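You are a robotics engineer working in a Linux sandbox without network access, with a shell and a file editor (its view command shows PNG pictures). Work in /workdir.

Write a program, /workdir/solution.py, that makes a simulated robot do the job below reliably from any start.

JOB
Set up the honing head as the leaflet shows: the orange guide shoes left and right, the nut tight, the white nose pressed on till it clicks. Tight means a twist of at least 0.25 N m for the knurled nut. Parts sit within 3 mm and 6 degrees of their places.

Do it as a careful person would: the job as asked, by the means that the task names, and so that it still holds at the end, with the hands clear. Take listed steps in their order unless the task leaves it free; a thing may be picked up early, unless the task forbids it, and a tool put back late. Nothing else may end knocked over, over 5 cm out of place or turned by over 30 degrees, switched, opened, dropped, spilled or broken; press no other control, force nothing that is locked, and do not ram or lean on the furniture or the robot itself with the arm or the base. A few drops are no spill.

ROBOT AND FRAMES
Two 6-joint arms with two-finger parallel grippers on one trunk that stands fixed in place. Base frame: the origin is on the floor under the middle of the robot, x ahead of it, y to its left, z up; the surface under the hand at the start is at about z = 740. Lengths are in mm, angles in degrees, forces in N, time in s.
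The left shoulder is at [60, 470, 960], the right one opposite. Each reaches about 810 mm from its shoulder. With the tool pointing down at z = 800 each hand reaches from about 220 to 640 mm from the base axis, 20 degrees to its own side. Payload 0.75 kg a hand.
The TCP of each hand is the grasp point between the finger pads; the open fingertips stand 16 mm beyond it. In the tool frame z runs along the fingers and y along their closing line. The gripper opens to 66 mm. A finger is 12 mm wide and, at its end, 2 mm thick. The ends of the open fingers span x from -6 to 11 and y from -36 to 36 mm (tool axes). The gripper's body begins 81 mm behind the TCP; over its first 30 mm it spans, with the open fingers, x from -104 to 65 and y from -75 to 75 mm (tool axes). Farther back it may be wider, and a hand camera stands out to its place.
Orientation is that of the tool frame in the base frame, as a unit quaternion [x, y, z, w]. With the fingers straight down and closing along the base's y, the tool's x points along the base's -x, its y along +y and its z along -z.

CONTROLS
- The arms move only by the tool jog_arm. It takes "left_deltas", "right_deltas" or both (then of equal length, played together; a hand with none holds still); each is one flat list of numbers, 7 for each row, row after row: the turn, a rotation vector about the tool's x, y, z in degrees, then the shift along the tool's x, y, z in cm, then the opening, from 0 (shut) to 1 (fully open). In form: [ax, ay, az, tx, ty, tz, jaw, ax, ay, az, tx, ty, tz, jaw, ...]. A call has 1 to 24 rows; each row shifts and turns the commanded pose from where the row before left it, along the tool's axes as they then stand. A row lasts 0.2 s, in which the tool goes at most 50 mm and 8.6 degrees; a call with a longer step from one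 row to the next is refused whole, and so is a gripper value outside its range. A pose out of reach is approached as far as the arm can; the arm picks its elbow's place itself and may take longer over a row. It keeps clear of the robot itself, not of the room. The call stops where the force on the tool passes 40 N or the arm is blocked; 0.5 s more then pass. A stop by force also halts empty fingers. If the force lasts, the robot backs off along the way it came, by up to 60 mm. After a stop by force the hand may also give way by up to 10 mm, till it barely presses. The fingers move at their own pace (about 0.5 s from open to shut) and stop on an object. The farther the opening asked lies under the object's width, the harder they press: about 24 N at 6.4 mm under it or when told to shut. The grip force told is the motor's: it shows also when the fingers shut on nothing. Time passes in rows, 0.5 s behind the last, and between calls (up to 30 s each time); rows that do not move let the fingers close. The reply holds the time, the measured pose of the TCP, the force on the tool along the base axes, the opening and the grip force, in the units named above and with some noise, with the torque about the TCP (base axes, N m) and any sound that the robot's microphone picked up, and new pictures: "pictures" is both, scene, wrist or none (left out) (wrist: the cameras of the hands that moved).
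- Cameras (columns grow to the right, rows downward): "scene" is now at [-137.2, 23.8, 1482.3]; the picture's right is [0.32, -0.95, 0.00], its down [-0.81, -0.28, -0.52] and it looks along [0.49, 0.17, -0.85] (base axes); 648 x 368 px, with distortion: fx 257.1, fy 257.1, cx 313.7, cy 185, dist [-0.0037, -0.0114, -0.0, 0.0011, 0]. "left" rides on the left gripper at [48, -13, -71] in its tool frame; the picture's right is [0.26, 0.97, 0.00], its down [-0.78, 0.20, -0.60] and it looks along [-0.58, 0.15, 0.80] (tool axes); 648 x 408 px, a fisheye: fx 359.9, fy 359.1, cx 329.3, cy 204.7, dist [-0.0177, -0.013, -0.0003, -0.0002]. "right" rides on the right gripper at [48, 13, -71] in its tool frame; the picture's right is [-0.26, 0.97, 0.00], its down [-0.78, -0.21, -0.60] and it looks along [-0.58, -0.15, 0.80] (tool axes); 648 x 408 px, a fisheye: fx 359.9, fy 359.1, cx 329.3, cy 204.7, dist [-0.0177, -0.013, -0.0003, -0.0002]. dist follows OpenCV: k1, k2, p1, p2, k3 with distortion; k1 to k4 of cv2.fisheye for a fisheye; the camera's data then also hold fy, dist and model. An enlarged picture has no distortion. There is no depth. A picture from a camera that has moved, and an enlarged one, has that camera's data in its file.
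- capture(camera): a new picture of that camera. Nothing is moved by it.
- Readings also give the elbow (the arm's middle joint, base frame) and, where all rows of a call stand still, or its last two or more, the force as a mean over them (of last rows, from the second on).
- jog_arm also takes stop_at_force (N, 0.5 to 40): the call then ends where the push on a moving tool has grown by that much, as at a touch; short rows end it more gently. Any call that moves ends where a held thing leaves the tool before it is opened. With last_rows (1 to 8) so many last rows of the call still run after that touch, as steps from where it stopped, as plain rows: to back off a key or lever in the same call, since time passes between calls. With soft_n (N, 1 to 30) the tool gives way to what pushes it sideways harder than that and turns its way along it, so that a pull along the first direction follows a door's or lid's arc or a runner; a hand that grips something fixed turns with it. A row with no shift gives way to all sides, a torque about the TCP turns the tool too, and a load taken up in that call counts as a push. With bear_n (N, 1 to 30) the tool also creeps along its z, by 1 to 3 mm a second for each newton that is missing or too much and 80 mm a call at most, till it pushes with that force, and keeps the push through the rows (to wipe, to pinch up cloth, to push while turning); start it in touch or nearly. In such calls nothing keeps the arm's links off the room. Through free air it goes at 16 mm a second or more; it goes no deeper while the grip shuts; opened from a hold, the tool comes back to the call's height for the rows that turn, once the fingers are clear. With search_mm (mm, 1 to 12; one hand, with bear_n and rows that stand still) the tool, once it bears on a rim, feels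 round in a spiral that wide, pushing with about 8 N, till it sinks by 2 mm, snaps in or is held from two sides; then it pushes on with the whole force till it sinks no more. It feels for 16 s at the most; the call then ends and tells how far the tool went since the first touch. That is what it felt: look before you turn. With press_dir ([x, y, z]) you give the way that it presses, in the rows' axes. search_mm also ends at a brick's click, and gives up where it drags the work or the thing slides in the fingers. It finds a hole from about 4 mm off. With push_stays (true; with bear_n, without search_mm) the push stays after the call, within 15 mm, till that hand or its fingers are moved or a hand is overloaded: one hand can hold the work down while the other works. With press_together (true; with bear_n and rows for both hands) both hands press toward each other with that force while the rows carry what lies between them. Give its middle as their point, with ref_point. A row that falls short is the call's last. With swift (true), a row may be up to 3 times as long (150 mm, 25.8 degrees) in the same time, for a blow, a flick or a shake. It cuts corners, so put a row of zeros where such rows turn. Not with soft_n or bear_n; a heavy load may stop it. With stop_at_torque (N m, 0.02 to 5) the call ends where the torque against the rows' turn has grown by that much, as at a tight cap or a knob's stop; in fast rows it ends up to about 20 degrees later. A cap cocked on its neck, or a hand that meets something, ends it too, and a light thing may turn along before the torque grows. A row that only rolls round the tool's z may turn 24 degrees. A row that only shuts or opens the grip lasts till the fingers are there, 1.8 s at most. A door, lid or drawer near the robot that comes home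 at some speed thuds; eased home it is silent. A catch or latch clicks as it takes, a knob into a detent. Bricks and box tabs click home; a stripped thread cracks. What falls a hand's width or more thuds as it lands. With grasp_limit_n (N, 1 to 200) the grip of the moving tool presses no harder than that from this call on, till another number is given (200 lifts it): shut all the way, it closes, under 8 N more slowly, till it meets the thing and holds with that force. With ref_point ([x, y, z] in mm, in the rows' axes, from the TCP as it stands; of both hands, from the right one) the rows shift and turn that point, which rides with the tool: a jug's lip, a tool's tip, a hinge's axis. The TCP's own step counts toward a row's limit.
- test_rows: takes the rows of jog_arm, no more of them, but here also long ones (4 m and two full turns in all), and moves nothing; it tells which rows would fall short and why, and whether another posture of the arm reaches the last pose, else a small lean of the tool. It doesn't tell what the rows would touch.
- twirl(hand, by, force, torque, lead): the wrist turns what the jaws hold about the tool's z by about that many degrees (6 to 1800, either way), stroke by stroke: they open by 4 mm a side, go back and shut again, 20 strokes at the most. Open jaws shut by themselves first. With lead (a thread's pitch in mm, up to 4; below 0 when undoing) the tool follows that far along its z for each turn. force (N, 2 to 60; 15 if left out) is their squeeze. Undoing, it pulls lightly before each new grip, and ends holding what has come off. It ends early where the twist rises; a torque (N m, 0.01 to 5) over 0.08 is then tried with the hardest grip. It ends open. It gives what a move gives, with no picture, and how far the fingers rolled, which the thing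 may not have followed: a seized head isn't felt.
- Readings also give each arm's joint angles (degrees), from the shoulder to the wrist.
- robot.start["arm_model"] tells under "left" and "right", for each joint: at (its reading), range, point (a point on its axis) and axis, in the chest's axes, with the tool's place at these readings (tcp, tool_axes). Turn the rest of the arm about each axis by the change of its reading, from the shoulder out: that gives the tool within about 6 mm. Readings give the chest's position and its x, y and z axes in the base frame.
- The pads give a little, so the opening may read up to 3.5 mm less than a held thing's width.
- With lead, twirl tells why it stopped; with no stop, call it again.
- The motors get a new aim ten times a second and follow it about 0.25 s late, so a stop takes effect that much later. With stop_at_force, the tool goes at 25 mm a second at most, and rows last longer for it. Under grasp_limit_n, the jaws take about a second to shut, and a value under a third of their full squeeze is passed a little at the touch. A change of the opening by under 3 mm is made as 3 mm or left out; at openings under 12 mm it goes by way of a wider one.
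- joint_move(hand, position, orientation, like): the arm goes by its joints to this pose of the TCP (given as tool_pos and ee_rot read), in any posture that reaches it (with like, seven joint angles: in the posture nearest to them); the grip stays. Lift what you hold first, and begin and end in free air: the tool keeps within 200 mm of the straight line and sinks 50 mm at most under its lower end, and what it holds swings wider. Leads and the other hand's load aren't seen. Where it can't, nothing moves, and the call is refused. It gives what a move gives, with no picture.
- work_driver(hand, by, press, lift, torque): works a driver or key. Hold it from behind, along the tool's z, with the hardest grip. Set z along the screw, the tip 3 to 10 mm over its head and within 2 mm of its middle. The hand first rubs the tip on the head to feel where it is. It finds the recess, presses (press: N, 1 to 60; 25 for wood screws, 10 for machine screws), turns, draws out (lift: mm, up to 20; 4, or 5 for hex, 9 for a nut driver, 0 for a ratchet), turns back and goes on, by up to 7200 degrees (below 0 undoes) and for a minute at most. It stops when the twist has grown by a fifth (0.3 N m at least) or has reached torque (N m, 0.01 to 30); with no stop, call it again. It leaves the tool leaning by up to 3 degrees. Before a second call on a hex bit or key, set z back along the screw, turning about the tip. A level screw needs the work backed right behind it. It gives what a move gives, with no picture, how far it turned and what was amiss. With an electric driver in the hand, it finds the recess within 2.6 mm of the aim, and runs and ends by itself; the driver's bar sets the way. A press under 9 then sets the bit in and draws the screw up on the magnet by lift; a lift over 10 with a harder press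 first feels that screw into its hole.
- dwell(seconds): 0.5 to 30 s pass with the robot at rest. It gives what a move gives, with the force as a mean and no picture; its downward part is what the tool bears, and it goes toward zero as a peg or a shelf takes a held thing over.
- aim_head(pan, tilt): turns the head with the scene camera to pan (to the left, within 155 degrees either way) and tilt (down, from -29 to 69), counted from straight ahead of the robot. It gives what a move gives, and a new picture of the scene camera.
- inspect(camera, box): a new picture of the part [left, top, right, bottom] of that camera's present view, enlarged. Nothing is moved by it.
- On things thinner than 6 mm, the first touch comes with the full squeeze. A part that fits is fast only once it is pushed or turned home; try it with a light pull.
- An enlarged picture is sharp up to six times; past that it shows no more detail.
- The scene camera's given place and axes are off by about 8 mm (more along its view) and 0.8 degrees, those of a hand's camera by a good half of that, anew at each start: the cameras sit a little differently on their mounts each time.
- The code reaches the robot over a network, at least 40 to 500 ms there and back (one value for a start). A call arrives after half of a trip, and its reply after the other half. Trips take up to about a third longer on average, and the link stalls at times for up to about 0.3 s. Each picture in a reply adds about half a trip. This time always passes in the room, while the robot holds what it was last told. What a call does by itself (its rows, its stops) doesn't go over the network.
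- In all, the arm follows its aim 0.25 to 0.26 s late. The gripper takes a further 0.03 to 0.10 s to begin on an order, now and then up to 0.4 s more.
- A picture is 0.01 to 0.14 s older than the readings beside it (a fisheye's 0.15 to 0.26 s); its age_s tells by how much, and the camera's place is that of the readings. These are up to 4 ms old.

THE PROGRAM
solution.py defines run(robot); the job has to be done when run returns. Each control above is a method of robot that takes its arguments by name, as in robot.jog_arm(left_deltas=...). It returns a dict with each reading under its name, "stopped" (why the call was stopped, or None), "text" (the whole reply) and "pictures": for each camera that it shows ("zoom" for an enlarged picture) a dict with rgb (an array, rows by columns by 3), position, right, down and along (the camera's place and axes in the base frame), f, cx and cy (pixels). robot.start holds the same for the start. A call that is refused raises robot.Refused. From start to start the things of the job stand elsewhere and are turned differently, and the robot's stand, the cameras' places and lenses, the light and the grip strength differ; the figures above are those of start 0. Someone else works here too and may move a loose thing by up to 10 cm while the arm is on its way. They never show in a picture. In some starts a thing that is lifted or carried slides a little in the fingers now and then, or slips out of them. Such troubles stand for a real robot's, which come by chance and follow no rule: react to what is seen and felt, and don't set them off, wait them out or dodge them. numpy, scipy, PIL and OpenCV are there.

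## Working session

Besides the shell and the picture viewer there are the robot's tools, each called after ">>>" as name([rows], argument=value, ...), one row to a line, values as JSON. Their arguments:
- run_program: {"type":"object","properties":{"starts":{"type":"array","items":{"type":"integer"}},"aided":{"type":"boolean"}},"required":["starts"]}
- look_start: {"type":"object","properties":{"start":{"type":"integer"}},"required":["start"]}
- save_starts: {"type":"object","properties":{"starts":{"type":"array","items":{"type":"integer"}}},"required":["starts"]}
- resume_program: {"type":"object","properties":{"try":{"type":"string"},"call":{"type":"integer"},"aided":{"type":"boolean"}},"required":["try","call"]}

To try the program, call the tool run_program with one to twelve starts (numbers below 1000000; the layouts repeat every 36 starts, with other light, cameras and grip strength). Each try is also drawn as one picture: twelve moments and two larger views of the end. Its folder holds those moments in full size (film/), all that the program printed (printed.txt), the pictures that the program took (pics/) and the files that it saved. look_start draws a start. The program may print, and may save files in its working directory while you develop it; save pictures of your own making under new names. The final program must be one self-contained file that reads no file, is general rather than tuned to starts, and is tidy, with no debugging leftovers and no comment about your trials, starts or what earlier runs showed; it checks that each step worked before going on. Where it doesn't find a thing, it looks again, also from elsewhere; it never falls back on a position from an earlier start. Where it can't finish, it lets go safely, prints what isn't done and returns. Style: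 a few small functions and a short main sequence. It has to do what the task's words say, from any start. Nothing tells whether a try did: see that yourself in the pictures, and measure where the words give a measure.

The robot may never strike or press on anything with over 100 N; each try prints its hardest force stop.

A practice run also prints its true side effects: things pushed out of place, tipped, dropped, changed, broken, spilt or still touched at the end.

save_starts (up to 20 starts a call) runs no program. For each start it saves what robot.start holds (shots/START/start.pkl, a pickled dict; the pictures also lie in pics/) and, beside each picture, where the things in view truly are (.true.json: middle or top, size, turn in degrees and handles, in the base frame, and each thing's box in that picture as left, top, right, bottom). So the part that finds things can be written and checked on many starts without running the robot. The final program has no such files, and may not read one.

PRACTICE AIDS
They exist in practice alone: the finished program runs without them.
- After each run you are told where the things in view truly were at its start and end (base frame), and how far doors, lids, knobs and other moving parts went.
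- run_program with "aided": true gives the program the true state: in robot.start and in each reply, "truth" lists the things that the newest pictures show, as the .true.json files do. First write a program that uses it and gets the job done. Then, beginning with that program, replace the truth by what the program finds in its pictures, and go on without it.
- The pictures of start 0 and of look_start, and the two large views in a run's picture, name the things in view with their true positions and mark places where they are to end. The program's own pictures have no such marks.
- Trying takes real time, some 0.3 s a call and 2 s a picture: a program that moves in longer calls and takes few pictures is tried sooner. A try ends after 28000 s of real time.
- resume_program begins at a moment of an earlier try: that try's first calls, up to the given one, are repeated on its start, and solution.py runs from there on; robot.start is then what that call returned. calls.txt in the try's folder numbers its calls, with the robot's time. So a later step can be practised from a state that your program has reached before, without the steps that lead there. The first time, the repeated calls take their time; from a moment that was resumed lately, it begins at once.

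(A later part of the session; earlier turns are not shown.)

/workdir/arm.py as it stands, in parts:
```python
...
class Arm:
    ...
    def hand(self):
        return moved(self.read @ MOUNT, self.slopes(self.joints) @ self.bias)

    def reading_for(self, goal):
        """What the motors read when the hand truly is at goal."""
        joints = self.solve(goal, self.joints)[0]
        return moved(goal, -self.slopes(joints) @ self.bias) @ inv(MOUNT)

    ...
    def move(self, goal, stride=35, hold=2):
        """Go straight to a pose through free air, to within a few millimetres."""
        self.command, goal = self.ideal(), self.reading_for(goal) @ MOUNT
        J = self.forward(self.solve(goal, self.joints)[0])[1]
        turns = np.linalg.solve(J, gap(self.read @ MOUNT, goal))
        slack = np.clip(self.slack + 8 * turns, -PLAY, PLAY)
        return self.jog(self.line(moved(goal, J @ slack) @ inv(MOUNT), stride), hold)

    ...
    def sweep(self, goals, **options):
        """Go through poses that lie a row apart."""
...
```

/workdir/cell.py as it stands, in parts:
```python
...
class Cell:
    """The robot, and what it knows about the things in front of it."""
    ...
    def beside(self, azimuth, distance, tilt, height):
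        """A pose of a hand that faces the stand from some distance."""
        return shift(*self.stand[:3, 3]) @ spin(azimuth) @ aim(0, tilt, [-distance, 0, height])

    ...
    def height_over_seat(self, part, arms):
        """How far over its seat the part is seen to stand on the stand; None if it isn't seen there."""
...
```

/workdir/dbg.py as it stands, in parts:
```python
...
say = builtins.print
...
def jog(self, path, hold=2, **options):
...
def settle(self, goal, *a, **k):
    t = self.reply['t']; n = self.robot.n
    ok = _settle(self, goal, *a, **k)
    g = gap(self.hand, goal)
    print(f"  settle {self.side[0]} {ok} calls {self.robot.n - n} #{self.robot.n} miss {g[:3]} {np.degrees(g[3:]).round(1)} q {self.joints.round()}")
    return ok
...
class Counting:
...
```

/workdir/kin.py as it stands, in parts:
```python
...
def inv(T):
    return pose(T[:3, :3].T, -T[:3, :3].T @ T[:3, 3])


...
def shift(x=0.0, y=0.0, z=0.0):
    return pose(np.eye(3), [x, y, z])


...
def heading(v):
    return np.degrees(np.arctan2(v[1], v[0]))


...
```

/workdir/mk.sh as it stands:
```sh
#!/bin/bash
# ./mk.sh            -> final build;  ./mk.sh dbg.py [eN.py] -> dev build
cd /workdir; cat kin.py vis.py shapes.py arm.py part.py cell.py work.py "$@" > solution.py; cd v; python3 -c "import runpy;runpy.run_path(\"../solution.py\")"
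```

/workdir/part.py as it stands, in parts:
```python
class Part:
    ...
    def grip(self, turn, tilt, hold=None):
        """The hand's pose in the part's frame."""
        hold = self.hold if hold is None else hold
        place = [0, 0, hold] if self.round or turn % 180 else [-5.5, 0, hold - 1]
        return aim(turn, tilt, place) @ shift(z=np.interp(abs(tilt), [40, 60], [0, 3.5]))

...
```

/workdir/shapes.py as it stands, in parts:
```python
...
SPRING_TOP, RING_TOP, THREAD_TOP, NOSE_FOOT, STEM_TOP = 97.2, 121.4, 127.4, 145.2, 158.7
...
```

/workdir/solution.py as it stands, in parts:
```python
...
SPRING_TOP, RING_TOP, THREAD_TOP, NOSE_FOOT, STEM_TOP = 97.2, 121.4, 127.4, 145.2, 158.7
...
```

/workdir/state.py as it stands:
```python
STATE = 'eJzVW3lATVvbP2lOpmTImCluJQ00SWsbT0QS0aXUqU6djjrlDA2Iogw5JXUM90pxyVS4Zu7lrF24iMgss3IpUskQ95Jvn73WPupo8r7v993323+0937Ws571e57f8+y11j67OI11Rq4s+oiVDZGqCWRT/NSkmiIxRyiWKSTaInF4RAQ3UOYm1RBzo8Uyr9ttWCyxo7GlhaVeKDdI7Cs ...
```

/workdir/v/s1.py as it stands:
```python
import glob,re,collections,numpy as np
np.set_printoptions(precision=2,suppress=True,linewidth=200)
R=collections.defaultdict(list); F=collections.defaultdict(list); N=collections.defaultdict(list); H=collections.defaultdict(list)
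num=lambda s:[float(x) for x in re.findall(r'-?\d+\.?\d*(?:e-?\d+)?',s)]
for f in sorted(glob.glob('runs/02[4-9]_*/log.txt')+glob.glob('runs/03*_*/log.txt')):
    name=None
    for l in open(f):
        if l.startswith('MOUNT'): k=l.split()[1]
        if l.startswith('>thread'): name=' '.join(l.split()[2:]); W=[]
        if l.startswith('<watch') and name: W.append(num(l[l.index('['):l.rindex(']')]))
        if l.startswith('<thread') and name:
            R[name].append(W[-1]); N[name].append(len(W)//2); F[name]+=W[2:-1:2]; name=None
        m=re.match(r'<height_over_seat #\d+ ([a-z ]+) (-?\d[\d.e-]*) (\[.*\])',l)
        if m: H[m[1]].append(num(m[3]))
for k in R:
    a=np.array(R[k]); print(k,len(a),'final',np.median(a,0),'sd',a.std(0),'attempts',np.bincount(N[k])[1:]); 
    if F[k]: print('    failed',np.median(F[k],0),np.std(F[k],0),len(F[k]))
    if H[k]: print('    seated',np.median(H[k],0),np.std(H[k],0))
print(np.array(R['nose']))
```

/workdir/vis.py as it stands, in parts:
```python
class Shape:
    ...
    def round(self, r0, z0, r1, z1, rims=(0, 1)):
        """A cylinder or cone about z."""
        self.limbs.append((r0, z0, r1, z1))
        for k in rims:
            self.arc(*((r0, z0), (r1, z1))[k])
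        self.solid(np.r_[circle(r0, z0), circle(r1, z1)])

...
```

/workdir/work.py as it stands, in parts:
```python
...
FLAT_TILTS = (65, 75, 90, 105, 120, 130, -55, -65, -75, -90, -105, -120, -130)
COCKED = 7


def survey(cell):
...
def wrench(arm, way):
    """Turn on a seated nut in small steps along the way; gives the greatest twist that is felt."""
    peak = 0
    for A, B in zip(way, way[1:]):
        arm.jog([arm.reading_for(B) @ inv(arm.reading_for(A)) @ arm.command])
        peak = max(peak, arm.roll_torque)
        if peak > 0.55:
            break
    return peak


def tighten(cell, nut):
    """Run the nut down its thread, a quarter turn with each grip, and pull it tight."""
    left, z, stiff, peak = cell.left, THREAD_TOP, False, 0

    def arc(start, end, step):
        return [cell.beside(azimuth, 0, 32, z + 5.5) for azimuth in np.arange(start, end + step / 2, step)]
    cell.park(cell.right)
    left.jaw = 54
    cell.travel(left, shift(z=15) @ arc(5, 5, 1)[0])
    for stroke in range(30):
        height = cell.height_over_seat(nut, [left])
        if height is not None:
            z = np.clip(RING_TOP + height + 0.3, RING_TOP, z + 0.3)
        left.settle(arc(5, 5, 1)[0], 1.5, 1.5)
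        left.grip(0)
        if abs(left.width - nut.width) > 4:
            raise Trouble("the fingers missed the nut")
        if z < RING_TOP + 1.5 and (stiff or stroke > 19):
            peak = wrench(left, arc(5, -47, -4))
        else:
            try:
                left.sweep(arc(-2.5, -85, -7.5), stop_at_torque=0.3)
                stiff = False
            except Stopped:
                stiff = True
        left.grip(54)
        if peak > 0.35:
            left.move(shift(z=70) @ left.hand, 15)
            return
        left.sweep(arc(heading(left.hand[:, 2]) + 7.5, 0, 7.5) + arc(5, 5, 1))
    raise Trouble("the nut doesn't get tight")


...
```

```bash
cd /workdir; for s in 18 19 36 37 40 41 43 47; do echo "=== $s"; grep "wrench\|HEARD\|>press" runs/031_start$s/log.txt | tr '\n' ';' | cut -c1-400; echo; grep "<height_over_seat.* \(stone\|guide\)" runs/031_start$s/log.txt | sed 's/.*\[/[/' | tr '\n' ' '; echo; done; grep -v "^    [lr] #" runs/031_start36/log.txt | grep -B28 -A40 "can't reach" | grep -v "HEAD s=" | cut -c1-170
```

```text
=== 18
<wrench #1176 0.64 0s;>press #1288 nose 20;   HEARD 1307 heard: snap;

[-0.55  0.76  0.  ] lean 0.8 2s [ 0.09 -0.35  0.35] lean 0.4 3s [-0.21 -0.11  0.04] lean 0.4 2s [-0.33  0.15  0.49] lean 0.3 3s [-0.29  0.55 -0.17] lean 0.9 3s [ 0.24 -0.35  0.68] lean 0.3 3s 
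=== 19
<wrench #1195 0.59 0s;>press #1267 nose 20;   HEARD 1282 heard: snap;

[-0.52  0.7  -0.18] lean 0.8 2s [ 0.18 -0.86  0.11] lean 0.6 2s [ 0.11 -0.1  -0.28] lean 0.1 2s [-0.11 -1.03 -0.03] lean 0.7 2s [-0.61  0.2  -0.29] lean 0.9 2s [-0.45 -0.58  0.18] lean 0.3 3s 
=== 36
<wrench #1310 0.45 0s;>press #1421 nose 20;   HEARD 1439 heard: snap;

[-0.27  0.71 -0.14] lean 0.9 2s [ 0.18 -0.42  0.12] lean 0.4 2s [-0.26  0.3   1.64] lean 1.1 2s [-0.6  -0.99  0.91] lean 0.2 2s [-0.09 -0.29 -0.33] lean 0.8 2s [-0.6  -0.1   0.28] lean 0.4 3s 
=== 37
<wrench #1260 0.49 0s;>press #1339 nose 20;   HEARD 1356 heard: snap;

[-0.08  0.79 -0.16] lean 0.8 2s [ 0.09 -0.67  0.12] lean 0.5 2s [ 0.18 -0.07 -0.28] lean 0.1 2s [-0.62 -1.03  0.85] lean 0.2 2s [-0.49  0.24 -0.21] lean 0.7 2s [-0.48 -0.49  0.15] lean 0.2 2s 
=== 40
<wrench #1266 0.42 0s;>press #1385 nose 20;   HEARD 1406 heard: snap;

[-0.14  0.52 -0.07] lean 0.9 2s [0.19 0.09 0.23] lean 0.2 3s [ 0.2  -0.13  0.26] lean 0.4 2s [-0.31 -1.12  0.  ] lean 0.6 2s [-0.49 -0.06 -0.24] lean 0.8 2s [-0.6   0.02  0.11] lean 0.2 2s 
=== 41
<wrench #1180 0.51 0s;>press #1275 nose 20;   HEARD 1293 heard: snap;

[-0.64  0.78 -0.32] lean 1.0 2s [ 0.   -0.95  0.14] lean 0.6 3s [ 0.65  0.05 -0.4 ] lean 0.2 3s [-0.83 -1.48  0.74] lean 0.2 3s [-0.49  0.33 -0.45] lean 0.9 3s [ 0.06 -0.32  0.17] lean 0.3 4s 
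=== 43
<wrench #1228 0.53 0s;>press #1337 nose 20;   HEARD 1351 heard: snap;

[-0.4   0.08 -0.19] lean 0.9 2s [-0.14 -0.6   0.16] lean 0.4 2s [ 0.25 -0.06 -0.12] lean 0.4 2s [-0.61 -0.5  -0.08] lean 0.8 2s [-0.33  0.29 -0.2 ] lean 1.0 2s [-0.03 -0.29  0.15] lean 0.3 3s 
=== 47
<wrench #1225 0.54 0s;>press #1312 nose 20;   HEARD 1334 heard: snap;

[-0.78  0.64 -0.16] lean 0.8 2s [-0.35 -0.52  0.1 ] lean 0.5 2s [ 0.13  0.22 -0.33] lean 0.4 2s [-0.37 -0.23 -0.26] lean 0.7 3s [ 0.01  0.31 -0.07] lean 0.5 3s [-0.4  -0.77  0.25] lean 0.4 3s 
  L76 RACK s=0.93 r=13 d=[ 2.43 -0.62  1.7 ] w=[-0.35 -0.6   0.27] 0.1s
  L77 STONE s=0.84 r=8 d=[-2.85  0.2   3.62] w=[ 0.    0.66 -0.21] 0.2s
  L78 STONE s=0.86 r=6 d=[ 0.5   0.25 -0.3 ] w=[-0.04  0.49 -0.14] 0.2s
  settle r True calls 1 #308 miss [0.72 0.25 0.09] [ 0.4 -0.8 -0.3] q [ 35.  43.  73. -21.  45.  49.]
  lower r True calls 2 #310 miss [ 0.88  1.74 -0.69] [-0.2  0.3 -0.4] push 2.4
  L79 STONE s=0.88 r=4 d=[ 1.    0.2  -0.89] w=[-0.08 -0.56 -0.05] 0.2s
  settle r True calls 2 #313 miss [-0.47  0.06 -0.19] [ 0.2 -1.1 -0.3] q [ 35.  44.  73. -22.  44.  50.]
  L80 STONE s=0.89 r=5 d=[ 0.18  0.25 -0.37] w=[ 0.23 -0.56  0.25] 0.2s
<pick #321 w 11.0 F 26.0 held [-5.22 -0.31 48.57] [-0.48  1.7   0.05] 1s
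<free_place #321 [380. -20. 740.] lean 0 rest 0 hand [384.9 -22.5 788.3] az 149 t 23 low 0s
  L81 STONE s=0.89 r=5 d=[-0.39  0.35 -0.46] w=[-0.28 -0.31  0.08] 0.2s
  lower r False calls 5 #333 miss [ -0.64  -0.53 -20.29] [-0.1  0.  -0. ] push 6.4
<set_down #339 [380.67 -19.35 769.46] 1s
>pick #339 stone left part [380.7 -19.4 769.5] lean 0 hand [380.9 -19.5 788.7] az -120 t 25 low g25 e12
  L82 STONE s=0.78 r=25 d=[-1.73 -2.68  0.57] w=[ 1.25 -0.34 -0.35] 0.2s
  L83 STONE s=0.74 r=6 d=[0.55 0.16 0.41] w=[ 0.15 -0.02  0.47] 0.2s
  settle l True calls 1 #354 miss [-0.04  0.35  0.47] [-0.3 -0.2 -0.6] q [ 47.  58.  46.  26.  71. -78.]
  lower l True calls 3 #357 miss [-0.24  0.21 -0.25] [-0.1  0.  -1.2] push 0.92
  L84 STONE s=0.77 r=4 d=[0.43 0.55 1.02] w=[-0.06  0.29 -1.  ] 0.2s
  settle l True calls 0 #358 miss [0.08 0.65 0.82] [-0.2  0.2 -2.1] q [ 47.  58.  47.  26.  70. -78.]
  L85 STONE s=0.83 r=5 d=[1.05 1.32 2.37] w=[-0.54  0.47  0.99] 0.2s
<pick #361 w 18.2 F 25.6 held [-0.03  2.3  45.83] [-0.9   0.18  1.13] 1s
>thread #361 stone
  L87 STONE s=0.87 r=5 d=[ 0.13 -0.08 -2.71] w=[-0.08  0.12  1.45] 0.2s
  L89 STONE s=0.84 r=5 d=[0.75 0.42 0.11] w=[-0.55  0.45  1.37] 0.1s
<watch #368 [ 0.58  2.56 38.99] [-0.45 -0.6 ] 1s
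At the stone: the left hand can't reach [575.  72. 958.].
<free_place #371 [380. -20. 740.] lean 0 rest 0 hand [380.2 -22.2 788.2] az -90 t 24 low 0s
  L90 STONE s=0.83 r=5 d=[-0.11  0.35  0.24] w=[ 0.02 -0.06 -0.25] 0.2s
  lower l False calls 5 #381 miss [ -0.55   1.39 -20.1 ] [0.5 0.1 0.1] push 6.48
<set_down #387 [380.62 -21.81 769.46] 1s
>find #391 stone [380.62 -21.81 769.46]
<scan #395 [[466.0, 307.0], [492.0, -100.0], [440.0, -184.0]] 1s
<changes #395 [[576.0, -168.0], [386.0, -33.0]] 0s
<spot #398 S91 place [386. -33. 740.] sure 1.06 at [381. -21. 772.] lean 0 27s
<find #398 True [381.07 -21.4  771.93] lean 0 28s
>pick #398 stone left part [381.1 -21.4 771.9] lean 0 hand [381.4 -21.3 791.2] az -90 t 30 low g30 e20
  L92 STONE s=0.86 r=25 d=[-0.48 -1.37 -2.37] w=[ 1.29 -0.28  0.09] 0.2s
  L93 STONE s=0.84 r=6 d=[-0.25  0.66  0.57] w=[-0.16 -0.04  0.23] 0.2s
  settle l True calls 0 #406 miss [ 0.7  -0.17 -1.77] [-0.1  0.4 -0. ] q [ 48.  46.  70.  29.  45. -57.]
  lower l True calls 3 #409 miss [-0.71 -0.56 -0.14] [-0.4  0.2 -0.3] push 2.6
  L94 STONE s=0.82 r=4 d=[-0.34  1.76  1.57] w=[-1.25 -0.04 -0.27] 0.2s
  settle l True calls 1 #411 miss [-0.76  0.61 -0.79] [-2.3 -0.2 -0.5] q [ 48.  48.  69.  28.  46. -56.]
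  L95 STONE s=0.84 r=5 d=[ 0.69 -0.76 -0.41] w=[0.56 0.72 0.16] 0.2s
<pick #414 w 18.2 F 26.0 held [-0.06 -0.14 50.17] [-1.73  0.49  0.31] 1s
>thread #414 stone
  L97 STONE s=0.86 r=5 d=[ 0.11 -0.08 -0.13] w=[ 0.12  0.07 -0.08] 0.1s
  L99 STONE s=0.91 r=5 d=[ 1.29  0.73 -0.53] w=[ 0.47 -0.1   1.38] 0.1s
<watch #421 [ 1.64  3.93 42.15] [ 0.26 -0.36] 1s
  lower l True calls 7 #429 miss [ 0.18  0.27 -0.35] [ 0.2  0.4 -0.5] push 0.82
  L101 STONE s=0.87 r=5 d=[ 0.4   0.01 -0.3 ] w=[-0.14  0.4  -0.01] 0.1s
  L103 STONE s=0.94 r=5 d=[-0.76 -0.88  0.05] w=[ 1.29 -1.25  0.9 ] 0.1s
<watch #431 [-3.06  0.78  7.51] [-0.11 -0.53] 1s
  settle l True calls 1 #432 miss [ 0.5  -0.08  1.34] [-0.2  0.3 -1. ] q [ 34.  48.  45.  16.  62. -28.]
  lower l True calls 1 #433 miss [ 1.27 -0.72  2.35] [-0.4  0.1 -1.1] push -0.16
  settle l True calls 7 #440 miss [ 0.13  0.2  -1.28] [-0.   0.3 -0.9] q [ 34.  48.  46.  16.  62. -28.]
  lower l True calls 5 #445 miss [ 0.29 -0.32  0.91] [ 0.1  0.5 -0.9] push -0.16
  L105 STONE s=0.87 r=5 d=[ 0.52  0.38 -0.15] w=[-0.48  0.57 -0.64] 0.1s
  L107 STONE s=0.93 r=5 d=[ 0.11 -0.25 -0.35] w=[ 2.26 -2.23  0.43] 0.1s
<watch #447 [-0.52 -0.54 -5.76] [ 0.25 -0.51] 1s
<thread #447  4s
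```

```bash
cd /workdir && python3 v/s1.py | head -30; awk '/^MOUNT nut/{p=1} /^MOUNT nose/{p=0} p' runs/031_start40/log.txt | grep "height_over\|STOPPED\|wrench" | cut -c1-200
```

```text
black ring 25 final [-0.05 -0.05 -5.64  0.07  0.49] sd [0.33 0.27 0.69 2.65 2.44] attempts [24  1]
    failed [-0.26  0.1  -7.34  7.52  4.79] [0. 0. 0. 0. 0.] 1
    seated [-0.28  0.07 -0.99] [0.24 0.3  0.06]
guide shoe 42 final [-0.08 -0.12 -6.07  0.54  0.28] sd [0.48 0.37 1.36 0.85 0.74] attempts [42]
    seated [-0.15  0.08  0.05] [0.24 0.63 0.21]
stone 81 final [ 0.07  0.11 -5.76  0.28  1.05] sd [0.37 0.33 1.2  0.84 1.36] attempts [77  3  1]
    failed [-1.42 -0.15 -0.11 -0.7   0.36] [2.08 0.96 1.23 0.63 1.09] 5
    seated [-0.33 -0.11 -0.08] [0.39 0.5  0.45]
spring 19 final [ 0.19 -0.07 -5.51 -0.54 -0.44] sd [0.47 0.4  1.31 0.74 0.43] attempts [19]
feed cone 18 final [-0.04 -0.15 -5.73 -0.52  0.08] sd [0.59 0.63 1.5  0.51 0.45] attempts [17  1]
    failed [ 3.93 -3.01  0.48 -1.51  0.22] [0. 0. 0. 0. 0.] 1
    seated [-0.07 -0.24  0.49] [0.26 0.29 0.03]
red ring 17 final [ 0.03 -0.1  -6.06  0.56  0.35] sd [0.41 0.38 1.06 2.81 1.33] attempts [15  0  1  0  0  0  0  0  1]
    failed [ 1.48 -0.16  0.26  1.85  0.32] [1.63 1.12 2.08 4.87 1.86] 10
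    seated [-0.04 -0.21 -0.14] [0.33 0.29 5.51]
nut 15 final [-0.19  0.28 -6.27  0.15  0.58] sd [0.35 0.43 1.21 2.22 3.06] attempts [11  2  1  0  0  1]
    failed [ 0.7  -0.41 -0.28  0.27  0.84] [0.85 0.27 0.66 1.2  1.55] 9
    seated [0.14 0.06 2.76] [0.41 0.28 1.96]
nose 16 final [-0.23  0.23 -6.27 -0.14 -0.01] sd [0.44 0.36 1.03 0.68 0.83] attempts [6 8 0 0 0 0 2]
    failed [ 0.83 -1.04 -1.63 -0.49 -0.18] [0.74 0.51 0.73 0.79 0.64] 20
    seated [-0.32  0.1   0.86] [0.26 0.26 0.59]
[[ 0.17  0.   -6.35 -0.19  0.37]
 [ 0.22 -0.39 -4.76  0.84  0.4 ]
 [-0.43  0.13 -7.02  0.43 -0.7 ]
 [-0.18  0.11 -6.7  -0.08  0.04]
 [-0.33  0.37 -5.78  1.57  0.63]
 [-0.76  0.91 -7.6   0.19  0.46]
 [-0.99  0.86 -5.16 -0.7   0.64]
 [ 0.07  0.4  -7.47 -1.31 -0.83]
 [-0.36 -0.   -6.19 -0.71 -1.32]
<height_over_seat #1134 nut 5.950458165732925 [-0.39  0.26  5.95] lean 1.1 2s
<height_over_seat #1140 nut 5.817819721258388 [-0.3   0.35  5.82] lean 1.0 1s
<height_over_seat #1148 nut 5.3783904069941855 [0.04 0.42 5.38] lean 0.5 1s
<height_over_seat #1154 nut 5.01762639357878 [0.02 0.42 5.02] lean 0.5 1s
<height_over_seat #1160 nut 4.568891181914978 [0.2  0.42 4.57] lean 0.4 1s
<height_over_seat #1170 nut 4.358135266321597 [-0.21  0.32  4.36] lean 0.6 1s
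<height_over_seat #1176 nut 3.9233121092097463 [-0.17  0.2   3.92] lean 0.4 1s
<height_over_seat #1182 nut 3.4750658594481365 [-0.03  0.22  3.48] lean 0.3 1s
<height_over_seat #1188 nut 3.103313649299821 [ 0.13 -0.2   3.1 ] lean 0.5 1s
<height_over_seat #1194 nut 2.7652584117380457 [ 0.04 -0.21  2.77] lean 0.7 1s
<height_over_seat #1200 nut 2.430092573221714 [-0.   -0.22  2.43] lean 0.7 1s
<height_over_seat #1206 nut 2.057033496132476 [ 0.01 -0.17  2.06] lean 0.7 1s
<height_over_seat #1213 nut 1.5580836977950412 [ 0.18 -0.15  1.56] lean 0.6 1s
<height_over_seat #1219 nut 1.2404541711617867 [ 0.37 -0.29  1.24] lean 0.7 1s
<height_over_seat #1225 nut 0.8415850964819356 [ 0.3  -0.32  0.84] lean 0.9 1s
<height_over_seat #1231 nut 0.4514927195978089 [0.92 0.2  0.45] lean 0.4 1s
<height_over_seat #1237 nut 0.03402322059559992 [0.92 0.46 0.03] lean 0.2 1s
<height_over_seat #1243 nut -0.19490731863606925 [ 0.43  0.36 -0.19] lean 0.6 1s
    l #1247 STOPPED at [541.   49.9 868.7] F [-4.2, 4.7, -0.6] w 38.2 stopped in row 7 (left hand): the torque grew by the amount asked; the commanded pose is now the measured one
<height_over_seat #1250 nut -0.22869945378874945 [ 0.41  0.36 -0.23] lean 0.7 1s
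<wrench #1266 0.42 0s
```

```bash
cd /workdir && ls runs/031_start40 | grep -v "^[LS][0-9]" ; sed -n 1245,1268p runs/031_start40/calls.txt | cut -c1-260; awk '/^MOUNT nut/{p=1} /^MOUNT nose/{p=0} p' runs/031_start40/log.txt | tail -42 | cut -c1-200; ls; cat runs/031_start40/printed.txt | tail
```

```text
calls.txt
ck_done0.pkl
ck_done1.pkl
ck_done10.pkl
ck_done11.pkl
ck_done2.pkl
ck_done3.pkl
ck_done4.pkl
ck_done5.pkl
ck_done6.pkl
ck_done7.pkl
ck_done8.pkl
ck_done9.pkl
film
film.png
log.txt
pics
printed.txt
solution.py
1245 1792.3 s jog_arm
1246 1793.2 s jog_arm
1247 1796.4 s jog_arm
1248 1797.8 s jog_arm
1249 1800.0 s jog_arm
1250 1800.0 s inspect
1251 1802.5 s jog_arm
1252 1803.9 s jog_arm
1253 1805.4 s jog_arm
1254 1806.6 s jog_arm
1255 1807.8 s jog_arm
1256 1808.9 s jog_arm
1257 1810.1 s jog_arm
1258 1811.3 s jog_arm
1259 1812.5 s jog_arm
1260 1813.7 s jog_arm
1261 1814.8 s jog_arm
1262 1816.0 s jog_arm
1263 1817.2 s jog_arm
1264 1818.4 s jog_arm
1265 1819.5 s jog_arm
1266 1820.7 s jog_arm
1267 1821.7 s jog_arm
1268 1823.9 s jog_arm
    l #1235 at [545.9  45.  869. ] cmd [0. 0. 0.] s [-0.9  1.  -1.  -0.8  0.7 -0.4] F [-2.6, 0.5, 1.7] 1.5 w 54.2 
    l #1236 at [545.8  47.9 865.1] cmd [-8.7 -6.2 -6.6] s [ 1.  1. -1. -1.  1.  1.] F [-12.2, 13.8, -0.6] 0.14 w 54.2 
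  L299 HEAD s=0.79 r=5 d=[0.   0.   0.35] w=[-0.16 -0.01  0.05] 0.8s
<height_over_seat #1237 nut 0.03402322059559992 [0.92 0.46 0.03] lean 0.2 1s
    l #1238 at [544.6  45.5 865.8] cmd [-0.6 -2.4  1.8] s [ 0.9  1.  -1.2 -0.2  1.6  0.4] F [-9.6, 11.2, -0.6] -0.17 w 54.2 
  settle l True calls 1 #1238 miss [0.85 0.61 1.45] [-0.9 -0.2 -0.9] q [ 48.  56.  38. -26.  71.  58.]
    l #1239 at [544.7  46.  865.8] cmd [0. 0. 0.] s [ 1.   1.  -0.9 -0.2 -0.8  0.4] F [3.1, -3.9, 5.6] 2.3 w 38.2 
    l #1240 at [546.4  46.6 868.3] cmd [9.5 8.8 5.7] s [-1.  1. -1.  1.  1. -1.] F [-12.7, 6.5, -0.9] -0.77 w 38.2 
    l #1241 at [546.   46.5 868.3] cmd [0. 0. 0.] s [-1.   1.  -1.  -0.1  0.7 -0.7] F [-1.9, 0.0, 1.1] 0.44 w 54.2 
    l #1242 at [545.4  47.9 865. ] cmd [-8.8 -7.6 -6.2] s [ 1.  1. -1. -1.  1.  1.] F [-11.2, 13.0, 0.5] 0.11 w 54.2 
  L300 HEAD s=0.81 r=5 d=[ 0.02 -0.17 -0.08] w=[-0.09 -0.28  0.23] 0.7s
<height_over_seat #1243 nut -0.19490731863606925 [ 0.43  0.36 -0.19] lean 0.6 1s
    l #1244 at [544.6  44.6 866.9] cmd [-0.3 -2.5  1.5] s [ 0.8  1.  -0.9 -0.1  0.9  0.3] F [-12.6, 13.7, -0.3] -0.53 w 54.2 
    l #1245 at [545.6  45.3 867.7] cmd [4.6 4.8 3.9] s [-1.   0.5 -0.9  1.   1.  -1. ] F [-8.6, 9.2, -1.8] -1.08 w 54.2 
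  settle l True calls 2 #1245 miss [-0.14  0.88 -0.65] [-0.9 -0.2 -0. ] q [ 48.  56.  39. -26.  71.  57.]
    l #1246 at [545.8  46.3 867.4] cmd [0. 0. 0.] s [-0.9  0.5 -0.9 -0.  -0.1 -0.7] F [1.6, -3.3, 2.7] 1.9 w 38.2 
    l #1247 STOPPED at [541.   49.9 868.7] F [-4.2, 4.7, -0.6] w 38.2 stopped in row 7 (left hand): the torque grew by the amount asked; the commanded pose is now the measured one
    l #1248 at [541.1  50.2 868.7] cmd [0. 0. 0.] s [-0.1 -0.   0.   1.6 -0.6 -0.3] F [-2.9, 2.6, -0.3] -0.97 w 54.0 
    l #1249 at [546.1  46.6 863.7] cmd [ 2.2 -9.  -8.5] s [ 1.  1. -1. -1.  1.  1.] F [-10.8, 12.2, 0.6] 0.86 w 54.1 
  L301 HEAD s=0.82 r=5 d=[ 0.24 -0.08 -0.17] w=[ 0.01 -0.04  0.18] 0.7s
<height_over_seat #1250 nut -0.22869945378874945 [ 0.41  0.36 -0.23] lean 0.7 1s
    l #1251 at [545.3  47.  865. ] cmd [-0.8 -0.9  3.8] s [ 1.   0.8 -1.1 -0.3  1.1  0.1] F [-9.8, 12.7, 0.2] -0.65 w 54.0 
    l #1252 at [545.4  46.8 866.1] cmd [3.4 3.1 2.3] s [-0.6  0.7 -1.1  1.1  1.  -1.1] F [-4.4, 4.3, -0.6] -0.44 w 54.0 
  settle l True calls 2 #1252 miss [ 0.11 -0.64  0.92] [-0.5 -0.5 -0.9] q [ 48.  56.  39. -26.  71.  58.]
    l #1253 at [545.9  46.3 866.2] cmd [0. 0. 0.] s [-0.6  0.8 -1.1  1.1  1.6 -1. ] F [-3.6, 4.5, -0.6] 0.28 w 39.3 
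    l #1254 at [546.9  46.4 865.9] cmd [ 0.1  0.6 -0.1] s [-1. -1.  1.  1. -1. -1.] F [8.2, -10.3, 3.2] 3.91 w 39.2 
    l #1255 at [547.3  46.4 865.6] cmd [ 0.2  0.4 -0.1] s [-1. -1.  1.  1. -1. -1.] F [5.6, -7.3, 1.3] 2.36 w 38.8 
    l #1256 at [547.3  46.1 865.5] cmd [ 0.2  0.3 -0. ] s [-1. -1.  1.  1. -1. -1.] F [5.9, -6.2, 2.1] 2.4 w 38.3 
    l #1257 at [548.5  45.7 865.4] cmd [ 0.2  0.3 -0. ] s [-1. -1.  1.  1. -1. -1.] F [7.5, -8.2, 3.3] 3.37 w 38.3 
    l #1258 at [549.5  45.4 865.3] cmd [ 0.2  0.1 -0. ] s [-1. -1.  1.  1. -1. -1.] F [9.9, -10.5, 2.3] 2.28 w 38.8 
    l #1259 at [550.2  44.9 865.3] cmd [ 0.2 -0.  -0. ] s [-1. -1.  1.  1. -1. -1.] F [11.0, -11.0, 1.2] 1.36 w 39.2 
    l #1260 at [550.6  44.4 865.3] cmd [ 0.2 -0.1  0. ] s [-1. -1.  1.  1. -1. -1.] F [9.5, -10.2, 0.4] 1.3 w 39.3 
    l #1261 at [549.5  44.5 865.3] cmd [ 0.1 -0.2  0. ] s [-1. -1.  1.  1. -1. -1.] F [9.0, -9.0, 1.5] 1.95 w 39.3 
    l #1262 at [548.9  44.8 865.2] cmd [ 0.1 -0.2  0.1] s [-1. -1.  1.  1. -1. -1.] F [5.8, -4.7, 0.4] 1.62 w 39.0 
    l #1263 at [548.4  45.  865. ] cmd [ 0.1 -0.2  0.1] s [-1. -1.  1.  1. -1. -1.] F [9.2, -7.6, 2.4] 2.59 w 38.7 
    l #1264 at [548.6  44.6 864.9] cmd [ 0.1 -0.3  0.2] s [-1. -1.  1.  1. -1. -1.] F [7.3, -6.2, 3.4] 2.75 w 38.3 
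    l #1265 at [549.   44.  865.2] cmd [ 0.1 -0.3  0.3] s [-1.  -0.9  0.7  1.   0.1 -1. ] F [1.8, -2.9, 0.2] 0.03 w 38.5 
    l #1266 at [548.4  44.2 865.4] cmd [ 0.1 -0.4  0.3] s [-1.  -0.6 -0.1  1.   1.  -1. ] F [-5.6, 4.6, 0.4] 0.25 w 38.8 
<wrench #1266 0.42 0s
    l #1267 at [547.6  43.6 865. ] cmd [0. 0. 0.] s [-1.  -0.7 -0.1 -1.3  0.4  1.2] F [-3.0, 2.1, -1.1] -0.39 w 53.8 
    l #1268 at [546.1  44.6 925.5] cmd [-1.7 -2.7 75.6] s [ 0.1 -1.  -1.  -1.   1.   1. ] F [-0.5, 1.0, -4.5] -4.61 w 53.8 
CHECKPOINT done10 call 1268 t 1823.9
arm.py
bodyfit.pkl
cam.py
cell.py
ck.py
dbg.py
dev.py
e17.py
e18.py
e28.py
e29.py
e30.py
kin.py
lay.py
m22.py
mk.sh
mont.py
off.py
old
part.py
pics
plot.py
runs
shapes.py
shots
solution.py
start0
state.py
v
vis.py
work.py
At the guide shoe: stopped in row 4 (right hand): the held thing left the tool; the commanded pose is now the measured one.
The honing head is set up.
 calls 1415
```

```bash
cd /workdir; cat ck.py; cat e18.py | head -40; for s in runs/03[01]_* runs/029_* ; do echo $s $(grep "<pick" $s/log.txt | awk '{print $6}' | sort -n | sed -n '1p;$p') $(grep "<wrench" $s/log.txt); done
```

```text
import sys,base64,zlib,pickle
b=open(sys.argv[1],'rb').read()
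open('/workdir/state.py','w').write('\nSTATE = '+repr(base64.b64encode(zlib.compress(b)).decode())+'\n');print('call',pickle.loads(b)['n'])


import traceback
def run(robot):
    x = robot.start['left_tool_pos'][0]
    rng = np.random.default_rng(int(x * 10))
    robot = Counting(robot)
    cell = Cell(robot); survey(cell); L, R = cell.arms
    cell.scan()
    data = []
    for k in (1, 3, 5, 2, 4, 6, 7, 8, 11, 10):
        part = cell.parts[k]
        try:
            arm, grip = max(((a, g) for a in cell.arms for g in part.grips((30, 35))), key=lambda p: cell.ease(p[0], part, part.pose, p[1]))
            arm.jaw = part.opening(grip)
            cell.travel(arm, part.pose @ grip @ shift(z=-90))
            if part.fixture:
                shape, T = (RACK, cell.rack) if part.fixture == "rack" else (HOLDER, cell.holder)
                arm.sight(arm.picture(apply(part.pose, [[0, 0, 20]]), 85), shape, T, cell.things(shape))
            cell.look(arm, part, 8 if part.fixture else 25)
            arm.move(part.pose @ grip @ shift(z=-30))
            cell.look(arm, part, 6)
            arm.move(shift(z=5) @ part.pose @ grip)
            arm.settle(part.pose @ grip, 1.5, 2)
            arm.grip(0)
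            w = arm.width
            h = rng.uniform(25, 60)
            if part.fixture: arm.rise(shift(z=14) @ arm.hand, 7)
            arm.move(shift(z=h) @ part.pose @ grip, stride=8, hold=0)
            if k in (2, 4, 6):
                h = [35, 50, 150][k // 2 - 1]
                cell.travel(arm, shift(330 + 25 * k, -300 + 50 * k, TABLE + h) @ spin(heading(part.pose[:, 0])) @ grip)
            arm.jaw = min(66, w + 5)
            arm.jog([shift(z=6 * i) @ arm.command for i in (1, 2, 3)], 3)
            at = arm.hand
            part.pose = part.fixture = None
            arm.jaw = 66
            arm.move(shift(z=60) @ at @ shift(z=-50))
            p1 = arm.picture([np.r_[at[:2, 3], TABLE]], 130)
            T = shift(z=60) @ at @ shift(z=-50, y=60 * np.sign(at[1, 1] * -arm.shoulder[1] + 1e-9) * -1)
runs/030_start14 32.6 33.7 <wrench #1347 0.59 0s
runs/030_start15 22.4 23.5 <wrench #1134 0.54 0s
runs/030_start16 26.1 27.4 <wrench #1225 0.52 0s
runs/030_start17 29.9 31.4 <wrench #1273 0.56 0s
runs/031_start18 32.0 33.5 <wrench #1176 0.64 0s
runs/031_start19 32.5 33.4 <wrench #1195 0.59 0s
runs/031_start36 25.6 26.6 <wrench #1310 0.45 0s
runs/031_start37 32.4 33.5 <wrench #1260 0.49 0s
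runs/031_start40 20.4 21.6 <wrench #1266 0.42 0s
runs/031_start41 27.4 28.5 <wrench #1180 0.51 0s
runs/031_start43 32.2 33.3 <wrench #1228 0.53 0s
runs/031_start47 32.2 33.4 <wrench #1225 0.54 0s
runs/029_start10 32.5 33.7 <wrench #1538 0.54 0s
runs/029_start11 32.6 33.9
runs/029_start12 21.5 22.7 <wrench #1352 0.42 0s
runs/029_start13 32.4 33.4
```

```bash
cd /workdir && python3 ck.py runs/031_start40/ck_done10.pkl && cat > e31.py <<'E'

def restore(robot, blob):
    import base64, zlib
    d = pickle.loads(zlib.decompress(base64.b64decode(blob)))
    now = robot.start; robot.start = d['start']; robot.n = d['n']
    cell = Cell(robot); cell.__dict__.update(d['cell'])
    for a, s in zip(cell.arms, d['arms']): a.__dict__.update(s); a.reply = now
    for q, p in zip(cell.parts, d['parts']): q.pose, q.home, q.seated = p['pose'], p['home'], p['seated']
    return cell
def run(robot):
    cell = restore(Counting(robot), STATE); left = cell.left; z = RING_TOP
    def arc(start, end, step):
        return [cell.beside(azimuth, 0, 32, z + 5.5) for azimuth in np.arange(start, end + step / 2, step)]
    left.jaw = 54
    left.move(shift(z=15) @ arc(5, 5, 1)[0])
    for width in (54, 0, 54, 0):
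        cell.height_over_seat(cell.parts[10], [left])
        left.settle(arc(5, 5, 1)[0], 1.5, 1.5)
        left.grip(width)
        way, out = arc(5, -47, -4), []
        for A, B in zip(way, way[1:]):
            left.jog([left.reading_for(B) @ inv(left.reading_for(A)) @ left.command])
            out.append((round(left.roll_torque, 2), round(-left.reply['left_moment'][2], 2), round(heading(left.hand[:, 2])), left.width))
        say(width, left.reply['left_grasp_force']); [say(np.array(c)) for c in zip(*out)]
        left.grip(54)
        left.sweep(arc(heading(left.hand[:, 2]) + 7.5, 0, 7.5) + arc(5, 5, 1))
    left.move(shift(z=70) @ left.hand, 15)
E
./mk.sh dbg.py state.py e31.py
```

```text
call 1268
```

>>> resume_program(try="031_start40", call=1268)

```text
start 40: the program ran to its end; ended at 1931 s after 83 calls; force stops 0; side effects: none; picture: runs/032_start40/film.png
truly, at the start (base frame, mm): lower keeper ring middle [429.0, 188.0, 745.0], turned -71.0 degrees; honing stone middle [580.0, -88.0, 774.0], turned -180.0 degrees; honing stone middle [580.0, -132.0, 774.0], turned -180.0 degrees; honing stone middle [580.0, -177.0, 774.0], turned -180.0 degrees; honing stone middle [580.0, -223.0, 774.0], turned -180.0 degrees; guide shoe middle [580.0, -268.0, 774.0], turned -180.0 degrees; guide shoe middle [580.0, -312.0, 774.0], turned -180.0 degrees; return spring middle [620.0, 262.0, 767.0], turned -90.0 degrees; feed cone middle [620.0, 218.0, 775.0], turned -90.0 degrees; upper keeper ring middle [412.0, 305.0, 745.0], turned -89.0 degrees; knurled nut middle [455.0, -132.0, 746.0], turned -94.0 degrees; pilot nose middle [377.0, -153.0, 753.0], turned -126.0 degrees
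truly, at the end (base frame, mm): lower keeper ring middle [550.0, 50.0, 785.0], turned -20.0 degrees; honing stone middle [529.0, 62.0, 820.0], turned 149.0 degrees; honing stone middle [529.0, 38.0, 820.0], turned -150.0 degrees; honing stone middle [570.0, 38.0, 820.0], turned -30.0 degrees; guide shoe middle [550.0, 27.0, 820.0], turned -91.0 degrees; guide shoe middle [550.0, 74.0, 820.0], turned 89.0 degrees; return spring middle [550.0, 49.0, 813.0], turned -98.0 degrees; feed cone middle [550.0, 50.0, 867.0], turned -82.0 degrees; upper keeper ring middle [550.0, 50.0, 856.0], turned -44.0 degrees; knurled nut middle [550.0, 50.0, 867.0], turned 152.0 degrees; pilot nose middle [377.0, -153.0, 753.0], turned -126.0 degrees; leaflet middle [747.0, -155.0, 873.0], turned -83.0 degrees
54 0.2
[0.12 0.09 0.12 0.11 0.12 0.07 0.05 0.05 0.02 0.05 0.07 0.07 0.07]
[-0.07 -0.11 -0.07 -0.08 -0.16 -0.1  -0.02 -0.08 -0.04 -0.07 -0.07 -0.11 -0.08]
[  2  -2  -6 -10 -14 -19 -22 -27 -30 -35 -39 -43 -47]
[53.9 53.8 53.9 53.8 53.8 53.8 53.7 53.8 53.7 53.8 53.8 53.8 53.8]
0 21.4
[0.3  0.16 0.19 0.22 0.44 0.45 0.4  0.29 0.25 0.17 0.06 0.26 0.38]
[-0.27 -0.28 -0.28 -0.41 -0.56 -0.53 -0.48 -0.37 -0.35 -0.27 -0.19 -0.36 -0.5 ]
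[  3  -1  -5 -10 -14 -18 -22 -26 -30 -34 -38 -42 -46]
[39.3 39.  38.7 38.2 38.3 38.8 39.2 39.3 39.3 39.  38.6 38.2 38.3]
54 0.0
[0.16 0.14 0.14 0.14 0.11 0.09 0.13 0.04 0.1  0.07 0.08 0.08 0.03]
[-0.18 -0.15 -0.16 -0.14 -0.14 -0.12 -0.14 -0.08 -0.15 -0.1  -0.11 -0.09 -0.07]
[  2  -2  -6 -10 -14 -18 -22 -26 -30 -34 -38 -43 -47]
[54.5 54.5 54.5 54.3 54.5 54.2 54.3 54.3 54.5 54.5 54.3 54.3 54.3]
0 19.1
[0.28 0.24 0.22 0.11 0.33 0.38 0.46 0.41 0.33 0.26 0.39 0.13 0.22]
[-0.38 -0.19 -0.3  -0.2  -0.44 -0.51 -0.54 -0.59 -0.49 -0.47 -0.56 -0.14 -0.29]
[  3  -2  -5  -9 -13 -17 -21 -25 -29 -33 -37 -42 -46]
[39.3 39.3 39.  38.6 38.2 38.4 38.7 38.9 38.7 38.1 37.8 38.2 38.2]
```

```bash
cd /workdir && python3 - <<'E'
s=open('work.py').read()
s=s.replace('''    """Run the nut down its thread, a quarter turn with each grip, and pull it tight."""
    left, z, stiff, peak = cell.left, THREAD_TOP, False, 0
''','''    """Run the nut down its thread, a quarter turn with each grip, and pull it tight; twice if the fingers slip."""
    left, z, stiff, twists = cell.left, THREAD_TOP, False, [0]
''')
s=s.replace('''            peak = wrench(left, arc(5, -47, -4))
''','''            twists.append(wrench(left, arc(5, -47, -4)))
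''')
s=s.replace('''        if peak > 0.35:
''','''        if twists[-1] > FIRM or min(twists[-2:]) > TIGHT:
''')
s=s.replace('''        if peak > 0.55:
''','''        if peak > FIRM:
''')
s=s.replace('''COCKED = 7
''','''COCKED = 7
TIGHT, FIRM = 0.35, 0.55  # N m as read, of which about 0.1 is the joints' friction
''')
open('work.py','w').write(s)
E
sed -n '/^def wrench/,/^def drive_home/p' work.py; ./mk.sh dbg.py; tail -3 solution.py
```

```text
def wrench(arm, way):
    """Turn on a seated nut in small steps along the way; gives the greatest twist that is felt."""
    peak = 0
    for A, B in zip(way, way[1:]):
        arm.jog([arm.reading_for(B) @ inv(arm.reading_for(A)) @ arm.command])
        peak = max(peak, arm.roll_torque)
        if peak > FIRM:
            break
    return peak


def tighten(cell, nut):
    """Run the nut down its thread, a quarter turn with each grip, and pull it tight; twice if the fingers slip."""
    left, z, stiff, twists = cell.left, THREAD_TOP, False, [0]

    def arc(start, end, step):
        return [cell.beside(azimuth, 0, 32, z + 5.5) for azimuth in np.arange(start, end + step / 2, step)]
    cell.park(cell.right)
    left.jaw = 54
    cell.travel(left, shift(z=15) @ arc(5, 5, 1)[0])
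    for stroke in range(30):
        height = cell.height_over_seat(nut, [left])
        if height is not None:
            z = np.clip(RING_TOP + height + 0.3, RING_TOP, z + 0.3)
        left.settle(arc(5, 5, 1)[0], 1.5, 1.5)
        left.grip(0)
        if abs(left.width - nut.width) > 4:
            raise Trouble("the fingers missed the nut")
        if z < RING_TOP + 1.5 and (stiff or stroke > 19):
            twists.append(wrench(left, arc(5, -47, -4)))
        else:
            try:
                left.sweep(arc(-2.5, -85, -7.5), stop_at_torque=0.3)
                stiff = False
            except Stopped:
                stiff = True
        left.grip(54)
        if twists[-1] > FIRM or min(twists[-2:]) > TIGHT:
            left.move(shift(z=70) @ left.hand, 15)
            return
        left.sweep(arc(heading(left.hand[:, 2]) + 7.5, 0, 7.5) + arc(5, 5, 1))
    raise Trouble("the nut doesn't get tight")


def drive_home(cell, part):
        print('CRASH', traceback.format_exc()); raise
    finally:
        _out.flush(); say(''.join(l for l in open('log.txt') if l.startswith(('At the', 'Giving', 'Not fitted', 'The honing', 'FORCED'))), 'calls', CELL[0].robot.n)
```

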